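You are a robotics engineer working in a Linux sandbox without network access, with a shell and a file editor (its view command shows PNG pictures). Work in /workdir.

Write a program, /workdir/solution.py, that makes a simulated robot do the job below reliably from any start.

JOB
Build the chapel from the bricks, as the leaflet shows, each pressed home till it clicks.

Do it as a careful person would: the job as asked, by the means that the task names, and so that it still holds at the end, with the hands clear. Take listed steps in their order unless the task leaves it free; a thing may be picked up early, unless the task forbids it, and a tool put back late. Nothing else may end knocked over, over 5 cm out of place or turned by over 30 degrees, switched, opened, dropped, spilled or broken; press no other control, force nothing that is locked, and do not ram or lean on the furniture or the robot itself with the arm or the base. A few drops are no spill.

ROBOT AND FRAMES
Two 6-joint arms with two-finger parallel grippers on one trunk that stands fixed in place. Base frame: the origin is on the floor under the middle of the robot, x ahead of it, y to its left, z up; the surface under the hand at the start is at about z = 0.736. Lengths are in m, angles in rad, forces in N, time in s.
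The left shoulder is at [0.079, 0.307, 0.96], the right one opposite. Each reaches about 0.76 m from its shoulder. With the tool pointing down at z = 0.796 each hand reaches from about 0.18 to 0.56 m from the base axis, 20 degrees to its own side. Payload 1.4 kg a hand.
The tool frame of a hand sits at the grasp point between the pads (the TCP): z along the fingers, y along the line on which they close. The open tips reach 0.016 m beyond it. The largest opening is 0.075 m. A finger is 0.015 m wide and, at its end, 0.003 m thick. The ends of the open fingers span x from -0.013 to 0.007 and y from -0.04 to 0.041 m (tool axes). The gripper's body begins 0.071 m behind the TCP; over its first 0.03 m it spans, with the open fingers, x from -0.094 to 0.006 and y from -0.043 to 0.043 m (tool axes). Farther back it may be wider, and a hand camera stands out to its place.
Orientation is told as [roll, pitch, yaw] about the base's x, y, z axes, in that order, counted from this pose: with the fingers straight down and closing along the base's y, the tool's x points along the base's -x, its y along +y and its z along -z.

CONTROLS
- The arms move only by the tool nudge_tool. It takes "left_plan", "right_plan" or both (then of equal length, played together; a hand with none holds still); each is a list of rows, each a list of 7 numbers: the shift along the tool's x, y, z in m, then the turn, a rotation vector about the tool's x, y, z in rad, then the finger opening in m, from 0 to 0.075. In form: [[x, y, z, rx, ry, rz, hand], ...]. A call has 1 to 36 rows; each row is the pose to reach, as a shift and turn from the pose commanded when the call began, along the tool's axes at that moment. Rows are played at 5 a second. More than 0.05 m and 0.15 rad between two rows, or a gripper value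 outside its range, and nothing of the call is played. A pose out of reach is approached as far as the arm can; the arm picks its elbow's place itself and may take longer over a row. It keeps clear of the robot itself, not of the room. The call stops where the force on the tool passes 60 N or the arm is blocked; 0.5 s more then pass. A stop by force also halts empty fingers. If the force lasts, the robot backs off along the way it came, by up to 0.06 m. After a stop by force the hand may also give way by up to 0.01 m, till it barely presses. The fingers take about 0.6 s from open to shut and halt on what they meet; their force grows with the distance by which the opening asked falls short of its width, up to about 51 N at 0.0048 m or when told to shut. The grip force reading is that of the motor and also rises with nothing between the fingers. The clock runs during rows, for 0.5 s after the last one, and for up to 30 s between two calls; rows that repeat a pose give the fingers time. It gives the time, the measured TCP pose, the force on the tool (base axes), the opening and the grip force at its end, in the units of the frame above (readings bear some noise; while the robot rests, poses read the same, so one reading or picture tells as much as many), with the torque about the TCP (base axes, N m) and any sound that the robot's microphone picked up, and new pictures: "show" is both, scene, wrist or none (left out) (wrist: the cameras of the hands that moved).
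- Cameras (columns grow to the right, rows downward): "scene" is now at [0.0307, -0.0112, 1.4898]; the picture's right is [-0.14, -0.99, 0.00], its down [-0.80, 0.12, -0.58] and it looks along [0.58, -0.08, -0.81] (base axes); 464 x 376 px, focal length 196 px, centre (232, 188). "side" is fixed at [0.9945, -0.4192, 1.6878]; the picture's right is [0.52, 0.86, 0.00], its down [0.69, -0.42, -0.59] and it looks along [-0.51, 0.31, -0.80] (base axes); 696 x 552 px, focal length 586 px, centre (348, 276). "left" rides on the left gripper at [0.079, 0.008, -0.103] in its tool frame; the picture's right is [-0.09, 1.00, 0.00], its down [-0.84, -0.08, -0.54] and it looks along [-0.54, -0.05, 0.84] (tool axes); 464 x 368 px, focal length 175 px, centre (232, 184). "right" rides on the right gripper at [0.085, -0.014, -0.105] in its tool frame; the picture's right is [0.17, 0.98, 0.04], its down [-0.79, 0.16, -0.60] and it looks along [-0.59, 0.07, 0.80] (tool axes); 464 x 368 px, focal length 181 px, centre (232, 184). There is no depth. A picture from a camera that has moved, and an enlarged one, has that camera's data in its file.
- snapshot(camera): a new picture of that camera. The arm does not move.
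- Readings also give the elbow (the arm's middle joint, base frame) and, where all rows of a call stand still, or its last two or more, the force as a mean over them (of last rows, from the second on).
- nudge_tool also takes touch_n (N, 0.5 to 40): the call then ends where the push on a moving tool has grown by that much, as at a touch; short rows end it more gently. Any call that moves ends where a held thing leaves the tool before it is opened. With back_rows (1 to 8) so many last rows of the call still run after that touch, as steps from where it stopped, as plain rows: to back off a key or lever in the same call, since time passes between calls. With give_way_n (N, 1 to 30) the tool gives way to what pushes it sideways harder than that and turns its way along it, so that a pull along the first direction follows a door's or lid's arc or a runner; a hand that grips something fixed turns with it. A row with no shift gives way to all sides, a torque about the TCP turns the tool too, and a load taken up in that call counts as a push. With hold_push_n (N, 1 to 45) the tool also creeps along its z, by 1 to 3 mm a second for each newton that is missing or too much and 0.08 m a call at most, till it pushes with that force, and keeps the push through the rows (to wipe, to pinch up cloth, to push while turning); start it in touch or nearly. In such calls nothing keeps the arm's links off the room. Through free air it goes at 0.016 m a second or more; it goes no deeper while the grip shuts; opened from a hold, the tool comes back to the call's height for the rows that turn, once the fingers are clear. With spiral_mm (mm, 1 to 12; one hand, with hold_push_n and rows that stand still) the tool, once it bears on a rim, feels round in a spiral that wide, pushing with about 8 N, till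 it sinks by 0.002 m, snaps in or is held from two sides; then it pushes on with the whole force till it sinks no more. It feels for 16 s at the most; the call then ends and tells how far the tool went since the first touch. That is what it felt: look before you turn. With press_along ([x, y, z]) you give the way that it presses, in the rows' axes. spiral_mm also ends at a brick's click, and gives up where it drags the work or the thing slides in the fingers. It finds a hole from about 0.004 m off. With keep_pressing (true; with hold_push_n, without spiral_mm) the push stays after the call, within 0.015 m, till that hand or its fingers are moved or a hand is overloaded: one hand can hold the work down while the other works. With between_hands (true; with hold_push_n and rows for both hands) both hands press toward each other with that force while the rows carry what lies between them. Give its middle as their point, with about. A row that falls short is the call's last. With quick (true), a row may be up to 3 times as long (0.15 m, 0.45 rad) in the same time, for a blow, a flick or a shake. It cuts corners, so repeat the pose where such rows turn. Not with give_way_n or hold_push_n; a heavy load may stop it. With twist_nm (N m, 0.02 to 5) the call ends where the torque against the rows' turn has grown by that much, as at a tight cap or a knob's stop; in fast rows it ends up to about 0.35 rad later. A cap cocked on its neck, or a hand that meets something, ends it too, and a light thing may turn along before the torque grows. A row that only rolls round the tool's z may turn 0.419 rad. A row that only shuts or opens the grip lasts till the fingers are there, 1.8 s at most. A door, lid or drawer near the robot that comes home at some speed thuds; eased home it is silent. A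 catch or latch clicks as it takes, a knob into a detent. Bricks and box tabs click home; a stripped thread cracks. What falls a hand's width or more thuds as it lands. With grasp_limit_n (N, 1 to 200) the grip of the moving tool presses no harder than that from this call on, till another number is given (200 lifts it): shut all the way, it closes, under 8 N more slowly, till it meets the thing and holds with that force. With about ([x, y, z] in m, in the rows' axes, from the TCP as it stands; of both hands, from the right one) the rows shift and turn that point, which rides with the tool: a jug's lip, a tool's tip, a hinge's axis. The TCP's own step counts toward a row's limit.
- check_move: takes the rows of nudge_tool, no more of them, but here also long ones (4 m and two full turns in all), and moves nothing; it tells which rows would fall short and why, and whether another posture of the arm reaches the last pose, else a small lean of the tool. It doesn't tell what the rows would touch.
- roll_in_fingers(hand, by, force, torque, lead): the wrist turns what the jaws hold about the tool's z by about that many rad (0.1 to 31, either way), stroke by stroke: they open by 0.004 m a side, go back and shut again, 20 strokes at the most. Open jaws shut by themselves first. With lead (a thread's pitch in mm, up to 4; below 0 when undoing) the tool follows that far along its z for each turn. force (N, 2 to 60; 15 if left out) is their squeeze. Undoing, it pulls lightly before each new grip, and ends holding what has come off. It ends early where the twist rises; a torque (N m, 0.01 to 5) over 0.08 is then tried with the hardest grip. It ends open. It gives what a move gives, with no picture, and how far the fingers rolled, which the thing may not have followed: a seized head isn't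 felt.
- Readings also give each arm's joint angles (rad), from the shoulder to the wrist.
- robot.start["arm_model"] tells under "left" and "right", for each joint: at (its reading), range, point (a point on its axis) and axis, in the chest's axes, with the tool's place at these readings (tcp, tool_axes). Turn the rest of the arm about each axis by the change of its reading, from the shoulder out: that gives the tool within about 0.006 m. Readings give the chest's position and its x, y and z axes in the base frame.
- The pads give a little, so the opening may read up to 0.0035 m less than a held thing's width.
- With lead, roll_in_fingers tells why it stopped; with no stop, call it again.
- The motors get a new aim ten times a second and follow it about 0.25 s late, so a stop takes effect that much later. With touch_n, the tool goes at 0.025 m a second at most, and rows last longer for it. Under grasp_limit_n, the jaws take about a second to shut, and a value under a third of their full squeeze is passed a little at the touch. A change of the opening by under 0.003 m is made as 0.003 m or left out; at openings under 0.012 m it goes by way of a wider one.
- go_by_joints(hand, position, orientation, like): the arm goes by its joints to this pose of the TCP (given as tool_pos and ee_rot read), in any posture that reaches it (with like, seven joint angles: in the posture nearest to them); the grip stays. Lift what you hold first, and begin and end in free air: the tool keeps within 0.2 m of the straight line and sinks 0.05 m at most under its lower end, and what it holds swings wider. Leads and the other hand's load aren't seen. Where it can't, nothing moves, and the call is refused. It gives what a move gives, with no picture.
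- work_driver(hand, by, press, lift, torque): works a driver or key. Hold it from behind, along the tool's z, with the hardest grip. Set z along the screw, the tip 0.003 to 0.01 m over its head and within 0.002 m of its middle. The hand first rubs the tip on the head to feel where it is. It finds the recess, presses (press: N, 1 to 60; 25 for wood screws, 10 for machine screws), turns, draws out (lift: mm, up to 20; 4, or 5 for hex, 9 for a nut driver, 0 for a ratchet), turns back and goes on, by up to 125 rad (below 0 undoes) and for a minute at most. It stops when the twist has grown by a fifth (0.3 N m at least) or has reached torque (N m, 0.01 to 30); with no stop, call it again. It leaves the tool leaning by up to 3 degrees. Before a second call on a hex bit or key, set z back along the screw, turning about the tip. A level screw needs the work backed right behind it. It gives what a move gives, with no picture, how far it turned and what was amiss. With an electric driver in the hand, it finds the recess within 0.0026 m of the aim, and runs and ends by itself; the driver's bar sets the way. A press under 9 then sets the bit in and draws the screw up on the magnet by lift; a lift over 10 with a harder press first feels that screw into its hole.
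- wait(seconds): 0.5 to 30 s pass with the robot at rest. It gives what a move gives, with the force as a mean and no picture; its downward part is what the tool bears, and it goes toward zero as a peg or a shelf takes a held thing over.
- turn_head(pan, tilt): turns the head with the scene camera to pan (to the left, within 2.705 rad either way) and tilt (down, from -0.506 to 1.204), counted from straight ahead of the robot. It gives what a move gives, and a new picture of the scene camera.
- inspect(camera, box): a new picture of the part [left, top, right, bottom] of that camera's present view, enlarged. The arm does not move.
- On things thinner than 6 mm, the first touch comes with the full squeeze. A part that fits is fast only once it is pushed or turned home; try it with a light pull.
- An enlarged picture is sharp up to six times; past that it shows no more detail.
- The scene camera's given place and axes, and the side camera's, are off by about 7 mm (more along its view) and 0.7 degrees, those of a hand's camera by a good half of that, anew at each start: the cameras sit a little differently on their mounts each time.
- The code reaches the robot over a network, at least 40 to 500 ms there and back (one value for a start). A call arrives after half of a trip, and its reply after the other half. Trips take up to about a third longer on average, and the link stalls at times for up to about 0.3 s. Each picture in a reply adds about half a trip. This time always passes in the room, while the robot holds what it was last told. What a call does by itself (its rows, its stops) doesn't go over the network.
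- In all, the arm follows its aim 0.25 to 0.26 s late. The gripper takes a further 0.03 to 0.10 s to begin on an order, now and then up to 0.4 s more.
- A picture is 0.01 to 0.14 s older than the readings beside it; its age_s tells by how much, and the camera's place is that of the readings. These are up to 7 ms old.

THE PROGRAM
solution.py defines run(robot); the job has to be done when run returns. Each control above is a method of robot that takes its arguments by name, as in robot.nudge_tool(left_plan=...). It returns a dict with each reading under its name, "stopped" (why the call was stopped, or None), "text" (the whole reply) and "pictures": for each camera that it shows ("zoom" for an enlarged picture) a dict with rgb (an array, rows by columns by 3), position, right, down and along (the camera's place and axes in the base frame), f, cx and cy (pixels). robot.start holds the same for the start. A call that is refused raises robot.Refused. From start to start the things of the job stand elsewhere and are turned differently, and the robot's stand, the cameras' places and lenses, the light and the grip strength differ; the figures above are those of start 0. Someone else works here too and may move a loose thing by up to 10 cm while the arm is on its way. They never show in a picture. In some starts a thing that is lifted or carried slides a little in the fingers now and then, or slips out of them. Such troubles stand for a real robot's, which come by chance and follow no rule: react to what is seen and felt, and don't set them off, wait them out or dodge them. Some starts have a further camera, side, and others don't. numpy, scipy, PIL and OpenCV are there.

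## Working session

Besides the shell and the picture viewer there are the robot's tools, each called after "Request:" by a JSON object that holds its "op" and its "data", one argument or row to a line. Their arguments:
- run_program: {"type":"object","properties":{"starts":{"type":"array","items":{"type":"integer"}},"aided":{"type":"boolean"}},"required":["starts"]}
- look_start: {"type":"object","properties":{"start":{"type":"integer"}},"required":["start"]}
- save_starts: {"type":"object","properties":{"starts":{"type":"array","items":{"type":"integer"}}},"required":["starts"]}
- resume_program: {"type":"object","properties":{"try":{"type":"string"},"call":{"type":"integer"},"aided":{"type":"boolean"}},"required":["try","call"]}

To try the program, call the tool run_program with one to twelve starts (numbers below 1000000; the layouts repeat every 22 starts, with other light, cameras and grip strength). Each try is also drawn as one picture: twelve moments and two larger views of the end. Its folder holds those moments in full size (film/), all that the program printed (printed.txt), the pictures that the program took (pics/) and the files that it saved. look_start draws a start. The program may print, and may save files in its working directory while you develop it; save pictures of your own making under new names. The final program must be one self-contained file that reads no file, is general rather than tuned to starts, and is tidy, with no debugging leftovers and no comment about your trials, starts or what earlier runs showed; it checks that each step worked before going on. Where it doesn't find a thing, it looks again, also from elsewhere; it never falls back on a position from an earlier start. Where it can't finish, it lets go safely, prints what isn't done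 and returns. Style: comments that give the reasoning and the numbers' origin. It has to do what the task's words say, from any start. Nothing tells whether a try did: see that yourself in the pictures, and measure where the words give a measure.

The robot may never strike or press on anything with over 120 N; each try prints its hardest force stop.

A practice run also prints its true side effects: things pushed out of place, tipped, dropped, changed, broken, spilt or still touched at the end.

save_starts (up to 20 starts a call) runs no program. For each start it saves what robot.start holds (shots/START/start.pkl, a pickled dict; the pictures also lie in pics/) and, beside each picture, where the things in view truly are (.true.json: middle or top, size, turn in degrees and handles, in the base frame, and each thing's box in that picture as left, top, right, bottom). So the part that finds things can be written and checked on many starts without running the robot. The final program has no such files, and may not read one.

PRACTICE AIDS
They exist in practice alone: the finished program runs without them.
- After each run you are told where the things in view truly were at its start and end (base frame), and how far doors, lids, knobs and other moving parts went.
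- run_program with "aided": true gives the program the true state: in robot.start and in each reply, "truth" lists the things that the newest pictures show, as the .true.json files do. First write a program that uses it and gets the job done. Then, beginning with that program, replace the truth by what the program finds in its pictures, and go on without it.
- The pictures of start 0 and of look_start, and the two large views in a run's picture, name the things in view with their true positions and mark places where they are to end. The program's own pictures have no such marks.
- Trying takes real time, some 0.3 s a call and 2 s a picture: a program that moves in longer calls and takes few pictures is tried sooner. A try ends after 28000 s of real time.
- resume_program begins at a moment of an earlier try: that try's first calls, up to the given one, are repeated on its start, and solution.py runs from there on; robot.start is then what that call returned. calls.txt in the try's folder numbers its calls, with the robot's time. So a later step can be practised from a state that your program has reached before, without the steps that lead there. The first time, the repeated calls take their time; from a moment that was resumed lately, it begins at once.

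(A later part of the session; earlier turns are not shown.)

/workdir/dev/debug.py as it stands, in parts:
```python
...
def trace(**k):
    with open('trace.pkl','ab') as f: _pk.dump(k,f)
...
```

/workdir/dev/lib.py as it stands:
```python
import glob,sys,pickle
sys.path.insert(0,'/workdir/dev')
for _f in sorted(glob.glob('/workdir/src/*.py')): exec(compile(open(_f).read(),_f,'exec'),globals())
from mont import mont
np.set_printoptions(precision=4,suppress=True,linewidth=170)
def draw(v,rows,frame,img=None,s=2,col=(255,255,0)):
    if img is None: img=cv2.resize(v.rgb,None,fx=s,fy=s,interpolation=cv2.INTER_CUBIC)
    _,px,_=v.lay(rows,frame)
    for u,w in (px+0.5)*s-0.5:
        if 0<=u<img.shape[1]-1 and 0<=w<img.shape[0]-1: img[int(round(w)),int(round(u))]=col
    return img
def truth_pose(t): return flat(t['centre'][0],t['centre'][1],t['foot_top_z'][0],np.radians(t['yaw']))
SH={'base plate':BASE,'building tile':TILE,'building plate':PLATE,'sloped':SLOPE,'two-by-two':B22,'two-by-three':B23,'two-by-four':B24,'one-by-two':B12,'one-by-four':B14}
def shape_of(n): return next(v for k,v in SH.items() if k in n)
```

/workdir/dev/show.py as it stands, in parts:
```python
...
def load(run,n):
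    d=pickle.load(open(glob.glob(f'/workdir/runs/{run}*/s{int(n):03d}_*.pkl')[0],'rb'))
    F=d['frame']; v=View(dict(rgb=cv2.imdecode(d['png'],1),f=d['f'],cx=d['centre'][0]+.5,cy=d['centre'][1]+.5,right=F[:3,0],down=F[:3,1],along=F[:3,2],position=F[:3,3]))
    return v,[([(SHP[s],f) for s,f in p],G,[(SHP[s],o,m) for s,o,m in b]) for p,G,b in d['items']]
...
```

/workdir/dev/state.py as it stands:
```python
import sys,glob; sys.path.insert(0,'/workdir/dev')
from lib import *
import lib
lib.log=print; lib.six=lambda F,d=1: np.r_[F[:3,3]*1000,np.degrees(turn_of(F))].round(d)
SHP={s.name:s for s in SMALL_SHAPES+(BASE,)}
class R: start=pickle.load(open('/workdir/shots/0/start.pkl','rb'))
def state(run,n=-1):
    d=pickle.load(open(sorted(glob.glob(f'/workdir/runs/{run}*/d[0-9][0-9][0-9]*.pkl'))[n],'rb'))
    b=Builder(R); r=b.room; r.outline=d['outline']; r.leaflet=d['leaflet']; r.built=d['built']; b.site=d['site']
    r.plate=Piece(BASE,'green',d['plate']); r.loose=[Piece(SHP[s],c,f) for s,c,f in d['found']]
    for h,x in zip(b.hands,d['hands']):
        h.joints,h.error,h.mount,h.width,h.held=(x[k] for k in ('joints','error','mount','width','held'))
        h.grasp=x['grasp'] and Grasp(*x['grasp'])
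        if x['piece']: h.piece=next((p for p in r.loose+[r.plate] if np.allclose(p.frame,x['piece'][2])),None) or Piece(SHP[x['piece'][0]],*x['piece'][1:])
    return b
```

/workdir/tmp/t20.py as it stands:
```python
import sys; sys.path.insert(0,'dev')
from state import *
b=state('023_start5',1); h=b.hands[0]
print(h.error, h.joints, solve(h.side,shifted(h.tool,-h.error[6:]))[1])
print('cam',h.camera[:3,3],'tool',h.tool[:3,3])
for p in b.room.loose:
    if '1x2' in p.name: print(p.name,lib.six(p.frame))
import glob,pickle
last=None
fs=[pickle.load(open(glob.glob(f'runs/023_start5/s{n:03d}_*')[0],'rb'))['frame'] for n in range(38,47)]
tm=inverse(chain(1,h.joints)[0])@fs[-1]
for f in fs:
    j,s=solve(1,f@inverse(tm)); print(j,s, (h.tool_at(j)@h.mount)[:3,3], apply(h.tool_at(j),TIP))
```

```bash
cd /workdir; ls runs/023_start5/d*.pkl; sed -i "s/state('023_start5',1)/state('023_start5',[i for i,f in enumerate(sorted(__import__('glob').glob('runs\/023_start5\/d*.pkl'))) if '046' in f][0])/" tmp/t20.py; python3 tmp/t20.py
```

```text
runs/023_start5/d007.pkl
runs/023_start5/d035.pkl
runs/023_start5/d046.pkl
runs/023_start5/d051.pkl
runs/023_start5/d053.pkl
runs/023_start5/d058.pkl
runs/023_start5/d060.pkl
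[-0.0078  0.0374  0.0058  0.0345 -0.0021  0.0118  0.0086 -0.0009  0.0046] [ 0.1098  1.4974  0.2968  0.6627  1.1024 -0.548 ] 0.0002512041663230713
cam [0.6003 0.3171 0.7771] tool [0.6972 0.419  0.7549]
yellow 1x2 brick [573.8 231.8 740.    0.    0.   17. ]
yellow 1x2 brick [462.  414.7 740.    0.    0.  136.4]
yellow 1x2 brick [715.4 423.8 738.5   0.    0.   45.1]
[ 0.0842  1.2865  0.626   0.5735  1.0658 -0.6036] 0.00957267756289415 [0.5905 0.3003 0.8012] [0.6891 0.4124 0.7652]
[ 0.0755  1.3543  0.5724  0.5069  1.0844 -0.5631] 0.007102323463468063 [0.5996 0.2987 0.7807] [0.7047 0.4061 0.7489]
[ 0.0785  1.4863  0.3257  0.6498  1.0548 -0.6105] 0.00047226478562178986 [0.6061 0.2986 0.7739] [0.705  0.4115 0.7415]
[ 0.0813  1.4926  0.3063  0.674   1.0632 -0.5948] 0.00028204455320146593 [0.6024 0.3007 0.7759] [0.7023 0.4122 0.7415]
[ 0.0821  1.4875  0.3176  0.6683  1.066  -0.5878] 0.000386534547777706 [0.6015 0.3015 0.7757] [0.7019 0.4125 0.7411]
[ 0.0848  1.4967  0.2948  0.6903  1.0698 -0.5937] 0.0001925193028866623 [0.6006 0.302  0.7769] [0.7002 0.4132 0.741 ]
[ 0.0936  1.4699  0.344   0.6659  1.0931 -0.5663] 0.0006957193038453768 [0.5975 0.3072 0.7792] [0.6993 0.4158 0.7415]
[ 0.0957  1.4474  0.3916  0.6444  1.0909 -0.5605] 0.0014773911487200309 [0.5954 0.3088 0.7788] [0.6972 0.4175 0.7409]
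[ 0.1098  1.4974  0.2968  0.6627  1.1024 -0.548 ] 0.00020683577320457225 [0.6003 0.3171 0.7771] [0.703  0.4255 0.7412]
```

```bash
cd /workdir; cat > dev/takes.py <<'E'
import sys,glob,re,collections
rows=collections.defaultdict(list)
for pat in sys.argv[1:]:
  for f in sorted(glob.glob(f'/workdir/runs/{pat}*/trace.txt')):
    cur=None
    for l in open(f):
        m=re.search(r'take (\w+) (.*?) \[.*lean (-?[\d.]+)',l)
        if m: cur=[m[2],round(float(m[3])),0]; continue
        if cur is None: continue
        if ' miss ' in l: cur[2]+=1
        elif ' width ' in l or 'MISHAP' in l:
            k='base' if 'base' in cur[0] else 'thin' if ('tile' in cur[0] or 'plate' in cur[0]) else 'brick'
            rows[k,cur[1]].append(str(cur[2])+('!' if 'MISHAP' in l else '')); cur=None
for k in sorted(rows): print(k,dict(sorted(collections.Counter(rows[k]).items())))
E
python3 dev/takes.py 021 022 023; grep -hE -A6 " rake " runs/02[123]*/trace.txt | grep -E "rake|touch|sight|MISHAP" | cut -c1-120 | head -60
```

```text
('base', 15) {'1': 1, '2': 7, '2!': 1, '3': 3, '7': 1}
('base', 25) {'2!': 1}
('base', 33) {'8!': 2}
('base', 40) {'6!': 1}
('base', 45) {'8!': 4}
('brick', 15) {'0!': 1, '1': 73, '2': 49, '3': 2, '4': 4, '7': 2, '8': 1}
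('brick', 25) {'1': 12, '2': 7}
('brick', 33) {'1': 8, '2': 6, '3': 1, '6': 2}
('brick', 40) {'1': 8, '2': 1, '3': 2, '6': 1, '8!': 1}
('brick', 45) {'1': 2, '4': 1, '6': 1, '8!': 1}
('brick', 50) {'1!': 2, '2!': 1, '5!': 2, '8!': 1}
('thin', 15) {'1': 11, '2': 2, '3': 3}
('thin', 25) {'1': 1, '2': 2, '4': 1}
('thin', 33) {'1': 2, '2': 2}
('thin', 40) {'2': 1}
[058] rake left brown 2x2 brick [809.52 349.95] [-119.79   -7.16    0.  ] t 219.70
[058]   sight brown 2x2 brick 0.92 [-2.3  7.9  0.6  1.  -1.1  1.6]
[060]   touch [ 3.7  -5.04 20.73] [ 5.73 -2.77 23.3 ]
[061]   sight brown 2x2 brick 0.96 [ 4.7  1.8 -1.   0.4 -0.8 -0.6]
[062]   sight brown 2x2 brick 0.94 [-1.  -2.   0.4  0.8 -0.6  0.2]
[063]   sight brown 2x2 brick 0.89 [ 1.   1.7  0.2  0.4 -0.6 -0.5]
[068] rake left white 2x4 brick [669.91  43.47] [-35.28  71.8    0.  ] t 371.30
[068]   sight white 2x4 brick 0.90 [-0.2 -0.7  0.4 -1.   0.1  0.5]
[070]   touch [-1.22  1.64 19.43] [-3.79 -5.11 23.3 ]
[071]   sight white 2x4 brick 0.92 [-4.7 -7.3 -0.4 -0.8  0.1 -0.4]
[072]   sight white 2x4 brick 0.95 [-2.1  1.7  0.6 -0.7 -0.2 -0.2]
[073]   sight white 2x4 brick 0.94 [ 1.6 -1.5 -0.5 -0.4 -0.   0.1]
[061] rake left light blue 2x2 brick [720.17  40.09] [-89.81  79.59   0.  ] t 401.10
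[061]   sight light blue 2x2 brick 0.91 [ 1.4 -0.3 -0.8 -0.3 -0.8  0.8]
[063]   touch [ 0.34 -3.13 21.55] [ 0.69 -6.32 23.3 ]
[064]   sight light blue 2x2 brick 0.93 [-0.5 -3.6 -0.9 -0.1 -0.9  0.4]
[065]   sight light blue 2x2 brick 0.92 [-3.   1.2  1.1 -0.4  0.  -0.9]
[066]   sight light blue 2x2 brick 0.85 [ 2.6  0.4 -0.   0.3 -0.4  0.2]
[047] rake left yellow 1x4 brick [697.9   -5.23] [-72.02  34.83   0.  ] t 266.30
[047]   sight yellow 1x4 brick 0.95 [ 9.7 -6.4 -3.  -0.4 -1.   1. ]
[049]   touch [ 1.19 -0.72 23.47] [-0.16 -3.16 23.3 ]
[050]   sight yellow 1x4 brick 0.04 [27.7 -0.2  6.4  0.1  0.1  0.5]
[051] MISHAP the yellow 1x4 brick is not where it was seen
[052] rake left yellow 1x4 brick [691.75  -4.96] [-71.83  35.22   0.  ] t 301.20
[052]   sight yellow 1x4 brick 0.60 [-3.9  3.4 12.1 -6.4 -3.1  2.1]
[053] MISHAP the yellow 1x4 brick is not where it was seen
[054] rake left yellow 1x4 brick [691.74  -4.98] [-71.83  35.23   0.  ] t 324.00
[054]   sight yellow 1x4 brick 0.64 [-7.7  5.3 14.6 -1.5 -1.   0.9]
[056]   touch [-4.42 14.04 -7.86] [ 0.06 -3.16 23.3 ]
[057]   sight yellow 1x4 brick 0.04 [22.1  6.2  8.1  0.1 -0.1  4.4]
[058] MISHAP the yellow 1x4 brick is not where it was seen
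[059] rake left yellow 1x4 brick [691.71  -4.98] [-71.83  35.22   0.  ] t 356.20
[059]   sight yellow 1x4 brick 0.59 [-3.9  2.9 11.7 -5.6 -2.6  1.8]
[060] MISHAP the yellow 1x4 brick is not where it was seen
[086] rake left grey 2x3 brick [794.19 242.85] [-108.2   51.9    0. ] t 223.60
[086]   sight grey 2x3 brick 0.83 [ 3.8  6.8  6.1 -0.5  0.7  1.1]
[088]   touch [-2.4  -3.85 20.88] [-3.95 -4.99 23.3 ]
[089]   sight grey 2x3 brick 0.88 [-5.1 -1.  -6.3 -0.1 -0.1 -0.7]
[090]   sight grey 2x3 brick 0.94 [ 4.3  2.9  6.  -1.  -0.1  0.3]
```

```bash
cd /workdir; grep -nE " rake " runs/023_start17/trace.txt | head -3;  python3 dev/show.py 0.75 023_start5:48,49,50,53 023_start17:$(python3 - <<'E'
import re
n=[int(l[1:4]) for l in open('/workdir/runs/023_start17/trace.txt') if ' rake ' in l]
print(','.join(str(k) for k in [n[0]+1,n[0]+2,n[0]+3,n[0]+4]))
E
)
```

```text
126:[061] rake left light blue 2x2 brick [720.17  40.09] [-89.81  79.59   0.  ] t 401.10
```

View /workdir/tmp/a.png

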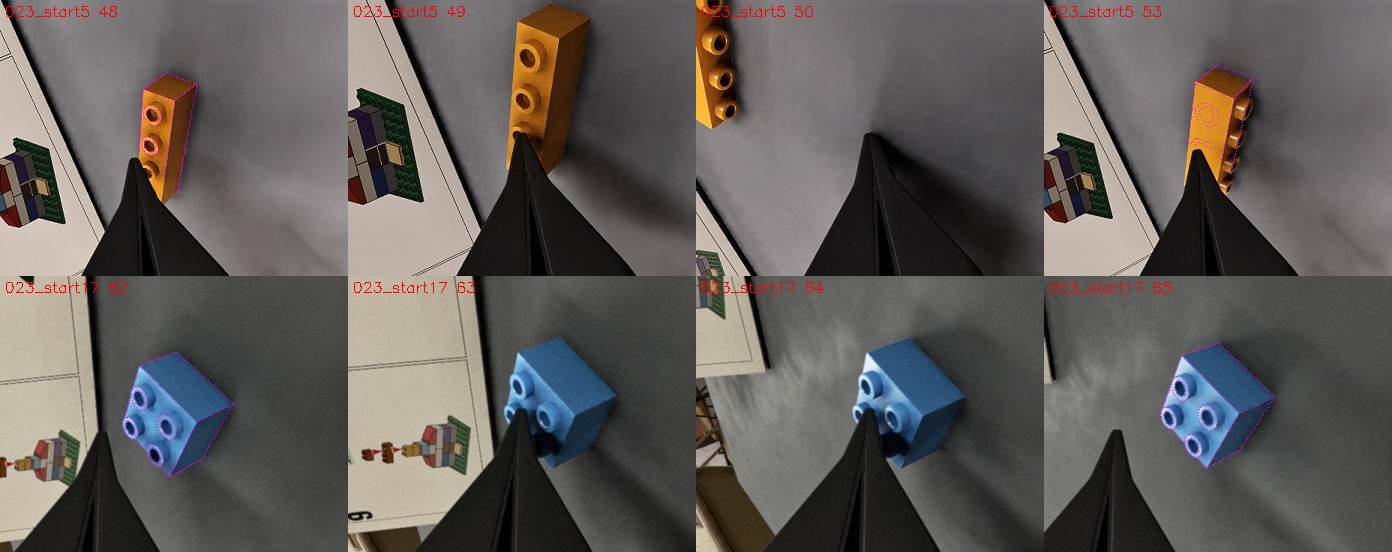

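```bash
cd /workdir; for s in 16 17 29 36; do echo == $s; grep -E "BUILT.*False|MISHAP|END" runs/023_start$s/trace.txt | cut -c1-140; grep BUILT runs/023_start$s/trace.txt | tail -1; done
```

```text
== 16
[010] MISHAP the green base plate slipped out of the right hand
[144] MISHAP the chapel has shifted out of reach
[334] BUILT 10 white 2x2 brick t 1456.90 clicked False
[491] MISHAP the yellow 1x4 brick does not go onto its studs
[559] MISHAP the yellow 1x4 brick does not go onto its studs
[628] MISHAP the yellow 1x4 brick does not go onto its studs
[695] MISHAP the yellow 1x4 brick does not go onto its studs
[793] MISHAP the yellow 1x2 brick does not go onto its studs
[793] END real 5971.95 cpu 214.87
[730] BUILT 17 yellow 1x4 brick t 3130.10 clicked True
== 17
[041] MISHAP the light blue 2x2 brick is not where it was seen
[049] MISHAP the light blue 2x2 brick is not where it was seen
[053] MISHAP the light blue 2x2 brick is not where it was seen
[088] MISHAP the beige 2x2 tile is not where it was seen
[088] MISHAP the base plate is not in sight
[088] MISHAP the base plate is not in sight
[088] MISHAP the base plate is not in sight
[088] END real 541.95 cpu 46.01
== 29
[293] MISHAP the red 2x3 sloped brick does not go onto its studs
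[322] MISHAP the chapel has shifted out of reach
[322] MISHAP the base plate is not in sight
[322] MISHAP the base plate is not in sight
[322] MISHAP the base plate is not in sight
[322] MISHAP the base plate is not in sight
[322] MISHAP the base plate is not in sight
[322] END real 1713.35 cpu 90.76
[311] BUILT 11 red 2x3 sloped brick t 1229.10 clicked True
== 36
[276] MISHAP the chapel is not where it was seen
[277] MISHAP the left arm stopped: stopped in row 8 (left hand): the force on the tool passed its limit at 75 N (the readings are from after
[278] MISHAP the left arm stopped: stopped in row 8 (left hand): the force on the tool passed its limit at 73 N (the readings are from after
[279] MISHAP the left arm stopped: stopped in row 8 (left hand): the force on the tool passed its limit at 80 N (the readings are from after
[280] MISHAP the left arm stopped: stopped in row 9 (left hand): the force on the tool passed its limit at 80 N (the readings are from after
[281] MISHAP the left arm stopped: stopped in row 8 (left hand): the force on the tool passed its limit at 73 N (the readings are from after
[282] MISHAP the left arm stopped: stopped in row 8 (left hand): the force on the tool passed its limit at 81 N (the readings are from after
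[282] END real 1804.25 cpu 114.65
[239] BUILT 16 yellow 1x2 brick t 1131.50 clicked True
```

```bash
cd /workdir; cat > dev/tr.py <<'E'
import sys,re
run,a,b=sys.argv[1],int(sys.argv[2]),int(sys.argv[3]); w=int(sys.argv[4]) if len(sys.argv)>4 else 130
for l in open(f'/workdir/runs/{run}/trace.txt'):
    m=re.match(r'\[(\d+)\]',l)
    if m and a<=int(m[1])<=b:
        l=re.sub(r'\s+',' ',l).replace('[ ','[').replace(' ]',']'); print(l[:w])
E
python3 dev/tr.py 023_start17 74 88; echo; python3 dev/tr.py 023_start29 229 242; echo ...; python3 dev/tr.py 023_start29 312 322; echo;  python3 dev/tr.py 023_start36 266 277
```

```text
[074] hover [-0.8 -0.4 29.3 0.9 -0.3 0.7] q 0.95 0.90 moved [2.5 -3.7 0.1] tilt [0.65 0.21] 
[075] peck 0 123456 [0.36 -0.45 0.04 -0.05 0.19 0.8] [0.44 0.34] q 0.99 0.92 moved [0. 0.8 -1.2] 0 
[076] press 14 [0.15 -0.29 0.16 -0.05 0.83 0.11] [0.42 0.14] q 0.99 0.92 moved [-0. 0. -0.] [0.8, 0.4, 17.4] 0 None 
[077] press 21 [0.24 -0.46 -0.01 -0.02 0.61 0.39] [0.4 0.21] q 0.99 0.92 moved [0. 0. 0.] [-0.2, -0.6, 26.3] 0 None 
[078] press 29 [0.29 -0.36 0.07 0.04 0.37 0.46] [0.39 0.27] q 0.99 0.92 moved [0. -0. 0.] [1.6, 1.0, 31.7] 0 None 
[079] press 37 [0.3 -0.4 0.01 0.11 0.29 0.58] [0.36 0.28] q 0.98 0.91 moved [-0. 0. 0.] [1.8, -0.2, 39.5] 0 None 
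[080] press 46 [0.3 -0.29 -0.02 0.07 -0.14 0.59] [0.25 0.28] q 0.98 0.91 moved [0. -0. -0.] [2.8, 1.0, 46.1] 0 None 
[081] relaxed [0.32 -0.44 -0.16 0.03 -0.15 0.55] [0.23 0.29] q 0.99 0.92 moved [-0.1 0. -0.1] 
[081] sight beige 2x2 tile 0.99 [1. -1.5 0.8 -0.2 -0.7 0.6] 
[082] miss 3.08 -0.28 -4.51 
[082] sight beige 2x2 tile 0.99 [0.8 -4. 2.7 -0.5 -0.5 0.5] 
[083] miss 3.17 -0.20 -4.59 
[083] sight beige 2x2 tile 0.99 [0.3 -5.1 3.3 -0.4 -1. 0.7] 
[084] miss 3.41 -0.34 -4.29 
[084] sight beige 2x2 tile 0.99 [0.5 -6.7 7.6 -0.2 -0.6 0.7] 
[085] miss 3.19 -0.25 -4.45 
[085] sight beige 2x2 tile 0.99 [0.1 -7.4 7.8 -0.7 -0.4 0.6] 
[086] miss 3.46 -0.15 -4.36 
[086] sight beige 2x2 tile 0.81 [-1.6 -0.8 12.6 -8. -0.3 0.1] 
[087] miss 3.59 0.63 -8.17 
[087] sight beige 2x2 tile 0.64 [-2.2 8.9 -1.8 8.5 -1.6 2.4] 
[088] MISHAP the beige 2x2 tile is not where it was seen 
[088] MISHAP the base plate is not in sight 
[088] MISHAP the base plate is not in sight 
[088] MISHAP the base plate is not in sight 
[088] STOP the base plate is not in sight 
[088] END real 541.95 cpu 46.01 

[229] sight red 2x3 sloped brick 0.88 [-2.7 1.1 0.3 0. 0.4 0.2] 
[230] miss 3.07 -2.19 -1.40 
[230] sight red 2x3 sloped brick 0.87 [0.5 -0. -0.2 -0.1 -0.1 0.1] 
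[231] miss 0.45 1.80 1.09 
[231] width 30.80 
[231] held 0.79 [0.9 -0.2 0.8 -0.5 -2.2 -0.9] 
[232] hold 0.79 [-1.4 0.3 0.4 0.9 2.3 0.6] 
[233] hover [-6.4 2. 33.8 0.1 -0.9 -0.8] q 0.75 0.86 moved [-0.5 0.7 0.1] tilt [0.2 0.14] 
[234] peck 0 123456 [-8.03 1.48 4.29 0.2 0.89 0.83] [-3.75 1.18] q 0.82 0.90 moved [1.2 -2.4 -0.2] 0 
[235] peck 1 1234 [-1.91 0.22 4.47 0.19 0.24 -0.12] [2.6 0.14] q 0.80 0.89 moved [0.1 -0.2 -0.] 0 
[236] peck 2 1234 [-1.88 -1.41 4.58 0.14 0.54 -0.03] [2.8 1.51] q 0.81 0.89 moved [-0.3 0.1 0.] 0 
[237] peck 3 234 [-1.69 -1.1 4.58 -0.59 0.66 -0.62] [2.97 1.18] q 0.82 0.89 moved [0.1 0.4 0.] 0 
[238] peck 4 234 [-1.73 -1.49 4.4 0.11 0.48 -0.29] [2.77 1.58] q 0.82 0.89 moved [-0.6 0.3 0.1] 0 
[239] peck 5 234 [-0.03 0.65 4.49 0.71 0.24 0.2] [4.43 0.65] q 0.80 0.89 moved [0.4 -0.1 -0.] 0 
[240] peck 6 1234 [-1.56 1.31 4.65 0.52 0.76 0.48] [3.04 1.23] q 0.82 0.89 moved [0.5 -0.5 -0.1] 0 
[241] peck 7 1234 [-0.99 1.3 4.67 0.67 0.63 0.48] [3.63 1.25] q 0.80 0.89 moved [-0.3 0.4 0.] 0 
[242] peck 8 1234 [-0.89 0.99 4.57 -0.04 0.6 -0.06] [3.63 0.94] q 0.81 0.89 moved [0.6 -0.6 -0.1] 0 
...
[312] sight red 2x3 sloped brick 0.89 [1.9 1.5 0.4 0.1 -0.1 0.3] 
[313] miss 2.22 0.36 -1.25 
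[313] sight red 2x3 sloped brick 0.88 [-0. -0.2 -0. 0. 0. -0.] 
[314] miss 1.54 1.27 -0.02 
[314] width 30.80 
[314] held 0.89 [0.6 0. 1. 0. -0.8 0.2] 
[315] hold 0.89 [0.9 -0.1 -1.1 -0.3 0.8 -0.2] 
[316] hover [-5.7 1.9 32.8 0.1 0.2 -0.8] q 0.86 0.86 moved [-2.1 1.6 -0.2] tilt [-0.11 0.18] 
[317] peck 0 123456 [-1.37 0.86 3.9 0.26 -0.21 0.11] [5.04 0.79] q 0.81 0.90 moved [-0.4 2.2 -0.2] 0 
[318] peck 1 1234 [-0.95 -1.09 3.8 -0.05 0.3 0.33] [4.52 1.13] q 0.80 0.90 moved [-0.1 0.7 -0.1] 0 
[319] peck 2 1234 [-1.18 1.5 3.6 -0.27 0.46 0.01] [4.6 1.44] q 0.81 0.89 moved [0.1 0.2 0.1] 0 
[320] peck 3 1234 [-1.37 1.57 3.87 -0.04 -0.08 0.1] [5.04 1.5] q 0.79 0.89 moved [1.6 -1. 0.1] 0 
[320] held 0.86 [11.8 -0.1 3.4 0.3 17.2 -0.1] 
[322] peck 4 1234 [10.78 -0.23 6.01 -0. 17.33 0.15] [-3.49 0.29] q 0.86 0.90 moved [0.2 0.5 0.] 0 
[322] MISHAP the chapel has shifted out of reach 
[322] MISHAP the base plate is not in sight 
[322] MISHAP the base plate is not in sight 
[322] MISHAP the base plate is not in sight 
[322] MISHAP the base plate is not in sight 
[322] MISHAP the base plate is not in sight 
[322] STOP the base plate is not in sight 
[322] END real 1713.35 cpu 90.76 

[266] peck 12 123456 [-3.92 3.56 20.11 7.22 -21.67 -0.72] [22.25 3.3] q 0.71 0.83 moved [-1.2 0.3 -0.1] 0 
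[266] held 0.80 [-2.8 -2.1 4.1 2.7 -18. -0.9] 
[268] peck 13 123456 [1.5 2.97 27.91 -1.71 -14.48 0.85] [27.89 2.92] q 0.80 0.76 moved [-15.4 -16. -1.5] 0 
[268] crept 1.75 
[268] held 0.77 [2.6 -0.2 -0.2 -7. 0.7 -0.] 
[270] peck 14 123456 [54.4 21.33 -41.94 -0.91 -3.71 -8.06] [-33.31 26.67] q 0.77 0.64 moved [-33.2 -11.1 9.4] 0 
[270] held 0.76 [3.4 0.2 -0.5 3.3 -0.1 1.] 
[272] peck 15 123456 [21.72 55.67 -32.63 10.37 -5.6 10.67] [-28.66 49.15] q 0.76 0.88 moved [-9.6 -25. -8.3] 0 
[272] crept 0.82 
[272] held 0.85 [7.6 3.5 6.4 -11.6 -3.6 -1.1] 
[274] peck 16 123456 [5.5 3.65 33.45 -15.82 -2.65 0.01] [35.18 3.84] q 0.85 0.93 moved [-4.6 -5.3 -0.9] 0 
[274] held 0.80 [-7.3 0. 0.6 6.6 -0.1 0.1] 
[276] MISHAP the chapel is not where it was seen 
[276] survey 3 of 3 plate [424.6 -78.6 740. -0. -0. -90.3] head -15.17 
[277] set down yellow 1x4 brick [360. 200.] 
[277] TEXT nudge_tool stops so far: 1, the hardest at 75 N | stopped in row 8 (left hand): the force on the tool passed its limit 
[277] MISHAP the left arm stopped: stopped in row 8 (left hand): the force on the tool passed its limit at 75 N (the readings are 
[277] TEXT go_by_joints stops so far: 1, the hardest at 75 N 
[277] TEXT nudge_tool stops so far: 1, the hardest at 75 N 
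[277] TEXT nudge_tool stops so far: 1, the hardest at 75 N 
[277] TEXT nudge_tool stops so far: 1, the hardest at 75 N 
[277] survey 3 of 3 plate [424.6 -78.6 740. -0. -0. -90.4] head -15.17 
```

```bash
cd /workdir; python3 dev/show.py 0.75 023_start17:76,82,84 023_start29:236,236b,320,321 023_start36:255,265,267,273,276;  python3 dev/tr.py 023_start36 240 265 120
```

```text
[240] sight yellow 1x4 brick 0.90 [-0.2 0.1 0.6 0.4 0.7 0.] 
[241] miss 0.55 -0.54 -2.06 
[241] crept 0.80 
[241] sight yellow 1x4 brick 0.89 [0.1 -0. -0. 0.6 0.6 -0.] 
[242] miss 0.68 -0.45 -1.10 
[242] width 14.40 
[242] hold 0.88 [1. -0.2 -0.9 -0.4 -0.7 -0.1] 
[243] hover [-2.9 3.6 33.5 0. 1. -1.2] q 0.87 0.85 moved [1.5 -2.1 0.2] tilt [0.17 0.2] 
[244] peck 0 123456 [2.92 0.1 5.32 0.13 -0.17 -0.06] [2.69 0.2] q 0.86 0.90 moved [-1.4 1.3 -0.4] 0 
[245] peck 1 1234 [0.98 0.54 4.74 -0.01 0.14 -0.21] [3.88 0.58] q 0.84 0.91 moved [0.5 -0. 0.1] 0 
[246] peck 2 234 [2.11 1.23 5.41 0.02 -0.22 -0.22] [3.54 1.31] q 0.85 0.91 moved [0.2 -0.8 0.] 0 
[246] held 0.87 [2.9 -0.3 2. -0.6 -1.2 -0.4] 
[248] peck 3 1234 [2.51 1.72 7.17 -0.57 -1.33 -0.95] [4.96 1.82] q 0.87 0.91 moved [0.1 -0.2 0.1] 0 
[248] held 0.85 [-3.1 0.2 -2. 0.5 1.3 0.5] 
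[250] peck 4 123456 [-1.74 -0.82 5.06 0.42 1.19 0.58] [6.54 0.87] q 0.85 0.90 moved [-0.1 0.5 -0.1] 0 
[250] held 0.85 [2.7 -0.5 1.9 -1. -1.2 -0.3] 
[252] peck 5 12346 [5.64 1.39 7.2 -0.19 -0.73 -0.92] [2.25 1.7] q 0.85 0.91 moved [-0.9 0.4 0.] 0 
[252] held 0.83 [6.6 -0.9 4.4 -1. -2.5 -0.5] 
[254] peck 6 12346 [7.39 2.08 11.42 -1.18 -2.95 -0.81] [4.91 2.37] q 0.83 0.91 moved [0.8 -0.8 0.] 0 
[254] held 0.70 [5. -0.9 3.1 -1.5 -1.4 -0.3] 
[256] peck 7 123456 [7.55 1.79 15.03 -1.35 -1.92 -0.56] [8.87 2.12] q 0.70 0.91 moved [0.2 0. -0.] 0 
[256] held 0.79 [-4.9 0.2 -3. -1.1 0.5 0.2] 
[258] peck 8 123456 [-2.39 0.56 11.95 -1.33 0.52 0.38] [13.79 0.45] q 0.79 0.90 moved [-0.8 0.5 -0.1] 0 
[258] held 0.69 [9.1 -1.1 5.4 -0.1 -2. -0.5] 
[260] peck 9 123456 [9.25 1.22 16.62 -0.32 -2.2 -0.75] [9.38 1.85] q 0.69 0.91 moved [1.5 -0.7 0.2] 0 
[260] held 0.74 [-4.2 0. -2.4 -1.9 -4. -0.3] 
[262] peck 10 123456 [-3.64 0.79 12.27 -2.28 -3.42 -0.38] [14.87 0.58] q 0.74 0.91 moved [-0.4 0.1 -0.] 0 
[262] held 0.69 [5.7 -0.9 2.6 -0.8 -1.3 -0.3] 
[264] peck 11 123456 [8.18 0.5 15.17 -0.86 -1.29 -0.1] [10.09 1.02] q 0.69 0.91 moved [-0.4 0.3 -0.1] 0 
[264] held 0.71 [-5.7 1.5 4.4 7.2 -21.8 -0.9] 
```

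View /workdir/tmp/a.png

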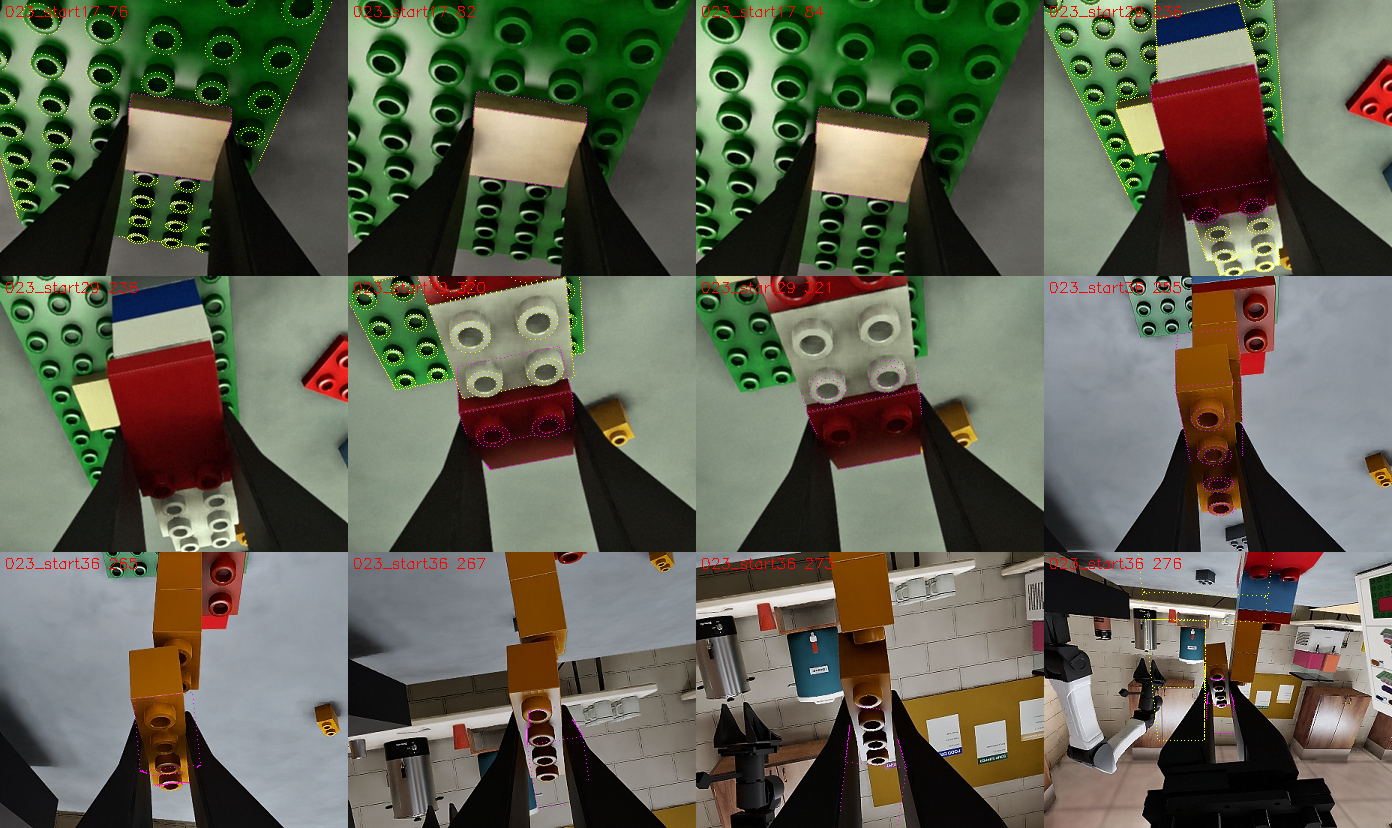

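```bash
cd /workdir; grep -E "BUILT" runs/023_start16/trace.txt | cut -c1-60 | tr '\n' ';'; echo; python3 dev/tr.py 023_start16 138 144 110; echo ...;  python3 dev/tr.py 023_start16 296 334 120 | grep -vE "sight|crept" | head -40
```

```text
[091] BUILT 1 beige 2x2 tile t 465.90 clicked True;[114] BUILT 2 brown 2x2 brick t 540.10 clicked True;[182] BUILT 3 grey 2x3 brick t 877.30 clicked True;[196] BUILT 4 grey 2x3 brick t 930.80 clicked True;[244] BUILT 5 brown 2x2 brick t 1123.80 clicked True;[253] BUILT 6 blue 2x3 brick t 1173.60 clicked True;[265] BUILT 7 purple 2x3 brick t 1221.90 clicked True;[284] BUILT 8 white 2x4 brick t 1297.50 clicked True;[300] BUILT 9 white 2x4 brick t 1358.90 clicked True;[334] BUILT 10 white 2x2 brick t 1456.90 clicked False;[357] BUILT 11 red 2x3 sloped brick t 1557.00 clicked True;[379] BUILT 12 red 2x3 sloped brick t 1638.30 clicked True;[390] BUILT 13 light blue 2x2 brick t 1672.90 clicked True;[404] BUILT 14 red 2x2 plate t 1726.00 clicked True;[412] BUILT 15 yellow 1x2 brick t 1761.90 clicked True;[424] BUILT 16 yellow 1x2 brick t 1815.10 clicked True;[730] BUILT 17 yellow 1x4 brick t 3130.10 clicked True;
[138] peck 14 1234 [-5.14 -5.28 5.38 1.02 -1.2 0.86] [0.39 5.53] q 0.90 0.67 moved [6.8 5.9 -0.8] 0 
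[139] peck 15 12346 [-2.36 -4.06 4.28 -1.05 -0.42 -1.01] [2.27 4.33] q 0.89 0.91 moved [1. 2.1 0.3] 0 
[140] peck 16 12346 [-2.2 -4.46 4.21 -0.87 -0.48 0.23] [2.3 4.66] q 0.90 0.91 moved [3.3 2.8 -0.2] 0 
[141] peck 17 1234 [-2.1 -4.46 4.14 -0.57 -0.35 0.37] [2.29 4.64] q 0.89 0.91 moved [2.3 3.2 -0.1] 0 
[142] peck 18 1234 [-2.66 -4.96 4.19 -0.28 -0.15 0.7] [1.7 5.18] q 0.89 0.91 moved [2.4 3.8 -0.2] 0 
[143] peck 19 12346 [-2.89 -4.48 3.99 0.15 -0.26 -0.21] [1.26 4.74] q 0.90 0.91 moved [2.9 2.8 -0.2] 0 
[144] peck 20 1234 [-2.82 -4.56 4.09 -0.03 -0.1 -0.27] [1.43 4.81] q 0.90 0.91 moved [1. 1.5 -0.1] 0 
[144] MISHAP the chapel has shifted out of reach 
[144] survey 17 of 17 plate [385.8 -104.4 740. -0. -0. -95.8] head -0.94 
...
[296] press 14 [0.09 0.35 3.33 -0.6 -0.65 -0.33] [3.24 0.35] q 0.89 0.88 moved [0.1 -0. -0.] [-0.2, -1.4, 16.9] 0 None 
[297] press 21 [0.18 0.23 0.58 -0.92 0.22 -0.34] [0.41 0.22] q 0.90 0.86 moved [-0.3 0.1 0.1] [1.1, -0.7, 22.6] 0 None 
[298] press 29 [0.21 0.22 0.61 -0.9 0.2 -0.32] [0.41 0.21] q 0.89 0.85 moved [-0. -0. -0.] [0.2, -0.9, 28.3] 0 None 
[299] press 37 [0.28 0.16 0.38 -0.82 0.58 -0.25] [0.13 0.15] q 0.90 0.87 moved [-0. 0.1 0.] [-1.6, -1.1, 38.9] 1 None 
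[300] relaxed [0.27 0.17 0.45 -0.81 0.57 -0.31] [0.2 0.16] q 0.89 0.88 moved [-0. 0. 0.] 
[300] slide back 17.26 
[300] BUILT 9 white 2x4 brick t 1358.90 clicked True 
[300] take right white 2x2 brick [507.4 -282.13] lean 14.82 t 1358.90 
[302] miss 0.03 -2.78 2.72 
[302] width 30.40 
[302] hold 0.93 [0.3 0.1 2.3 0.4 -0.6 0.] 
[303] hover [1.6 4.6 33.3 0.5 -1.1 0.3] q 0.90 0.84 moved [0.7 0.1 0.3] tilt [-0.17 0.2] 
[304] peck 0 123456 [-0.62 -2. 4.78 -1.22 -0.25 0.56] [4.2 1.99] q 0.91 0.81 moved [-1.2 0.9 -0.3] 0 
[305] peck 1 12346 [-1.13 -0.3 4.2 -1.26 -1.19 -0.54] [3.23 0.3] q 0.91 0.81 moved [0.1 -0.3 0.1] 0 
[306] peck 2 123456 [0.6 0.2 2.66 0.33 -0.57 0.32] [3.2 0.18] q 0.91 0.83 moved [-0. -0.2 0.1] 0 
[307] press 14 [0.71 0.47 -0.6 0.48 -0.6 -0.07] [0.05 0.45] q 0.91 0.85 moved [0.1 -0.3 0.2] [1.3, 0.3, 16.9] 0 None 
[308] press 21 [0.35 0.32 -0.15 1.28 0.95 0.81] [0.2 0.3] q 0.91 0.83 moved [0.1 0.2 -0.7] [-0.3, -0.6, 25.0] 0 None 
[309] press 29 [0.63 0.24 -0.37 1.36 0.53 0.69] [0.23 0.2] q 0.92 0.84 moved [-0. 0.1 -0.1] [0.5, -0.1, 29.1] 0 None 
[310] press 37 [0.71 0.35 -0.55 0.54 -0.68 -0.24] [0.09 0.33] q 0.91 0.85 moved [0.1 -0.2 0.7] [-0.2, 0.3, 37.8] 0 None 
[310] held 0.92 [0.3 0.1 1.4 0.1 -1. 0.2] 
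[312] press 46 [0.92 0.48 -0.78 0.55 -1.35 -0.28] [0.05 0.45] q 0.92 0.87 moved [0.1 -0.1 0.3] [1.4, 0.2, 44.9] 0 None 
[313] relaxed [0.88 0.46 -0.81 0.65 -1.09 -0.18] [-0.01 0.43] q 0.91 0.84 moved [-0. 0. -0.2] 
[314] miss 1.23 0.44 -0.15 
[314] top 8 [0.5, 0.3, 7.2] False [-0.58 -1.13 18.96] 
[315] top 21 [-0.1, -0.1, 22.1] False [-3.44 -2.86 15.81] 
[316] top 29 [0.9, -0.1, 29.9] False [-6.1 -4.07 11.17] 
[317] top 37 [0.5, -0.4, 38.5] False [-7.03 -4.67 9.86] 
[318] top 46 [0.0, -1.0, 48.2] False [-8.17 -5.3 9.24] 
[319] top 52 [0.5, 0.0, 52.0] False [-9. -5.7 8.53] 
[321] miss 0.07 0.42 0.71 
[321] top 8 [0.9, 0.8, 7.8] False [4.08 -1.91 18.94] 
[322] top 21 [0.4, -0.5, 23.6] False [1.57 -4.29 16.01] 
[323] top 29 [1.0, -0.1, 29.3] False [-1.06 -5.51 11.36] 
[324] top 37 [1.4, -0.1, 37.1] False [-1.59 -6.28 10.25] 
[325] top 46 [1.0, -0.5, 45.7] False [-3.02 -6.95 9.73] 
[326] top 52 [0.7, 0.5, 51.3] False [-3.46 -7.11 8.92] 
[328] miss 0.64 -0.42 -0.23 
[328] top 8 [0.9, -0.7, 7.1] False [-8.98 -1.67 18.84] 
[329] top 21 [0.5, -0.8, 23.2] False [-11.2 -3.55 16.] 
[330] top 29 [1.7, -0.3, 30.8] False [-13.17 -5.03 11.66] 
```

```bash
cd /workdir; cat > dev/scat.py <<'E'
import sys,pickle,numpy as np,cv2
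def rd(run):
    out=[]; f=open(f'/workdir/runs/{run}/trace.pkl','rb')
    try:
        while 1: out.append(pickle.load(f))
    except EOFError: return out
if __name__=='__main__':
  ims=[]
  for a in sys.argv[1:]:
    run,steps=a.split(':'); T=rd(run)
    for st in map(int,steps.split(',')):
        im=np.full((340,340,3),255,np.uint8); S=45
        for k in range(-3,4): cv2.line(im,(170+k*S,0),(170+k*S,340),(200 if k else 90,)*3); cv2.line(im,(0,170+k*S),(340,170+k*S),(200 if k else 90,)*3)
        P=[t for t in T if t['step']==st]
        for t in P:
            o=t['offset'][:3,3]*1000; z=o[2]; c=cv2.applyColorMap(np.uint8([[np.clip(z/6*255,0,255)]]),cv2.COLORMAP_JET)[0,0].tolist()
            p=(int(170+o[0]*S),int(170-o[1]*S))
            if t['kind']=='peck': cv2.circle(im,p,4,c,-1)
            else: cv2.drawMarker(im,p,c,0,10,2)
        cv2.putText(im,f'{run} s{st} n{len(P)}',(3,14),0,.45,(0,0,0)); ims.append(im)
  ims+=[ims[0]*0]*(-len(ims)%4 if len(ims)>4 else 0)
  cv2.imwrite('/workdir/tmp/a.png',np.vstack([np.hstack(ims[i:i+4]) for i in range(0,len(ims),4)]))
E
python3 dev/scat.py 023_start29:10 023_start16:7,8,9,10,16,17 023_start32:17
```

```text
(no output)
```

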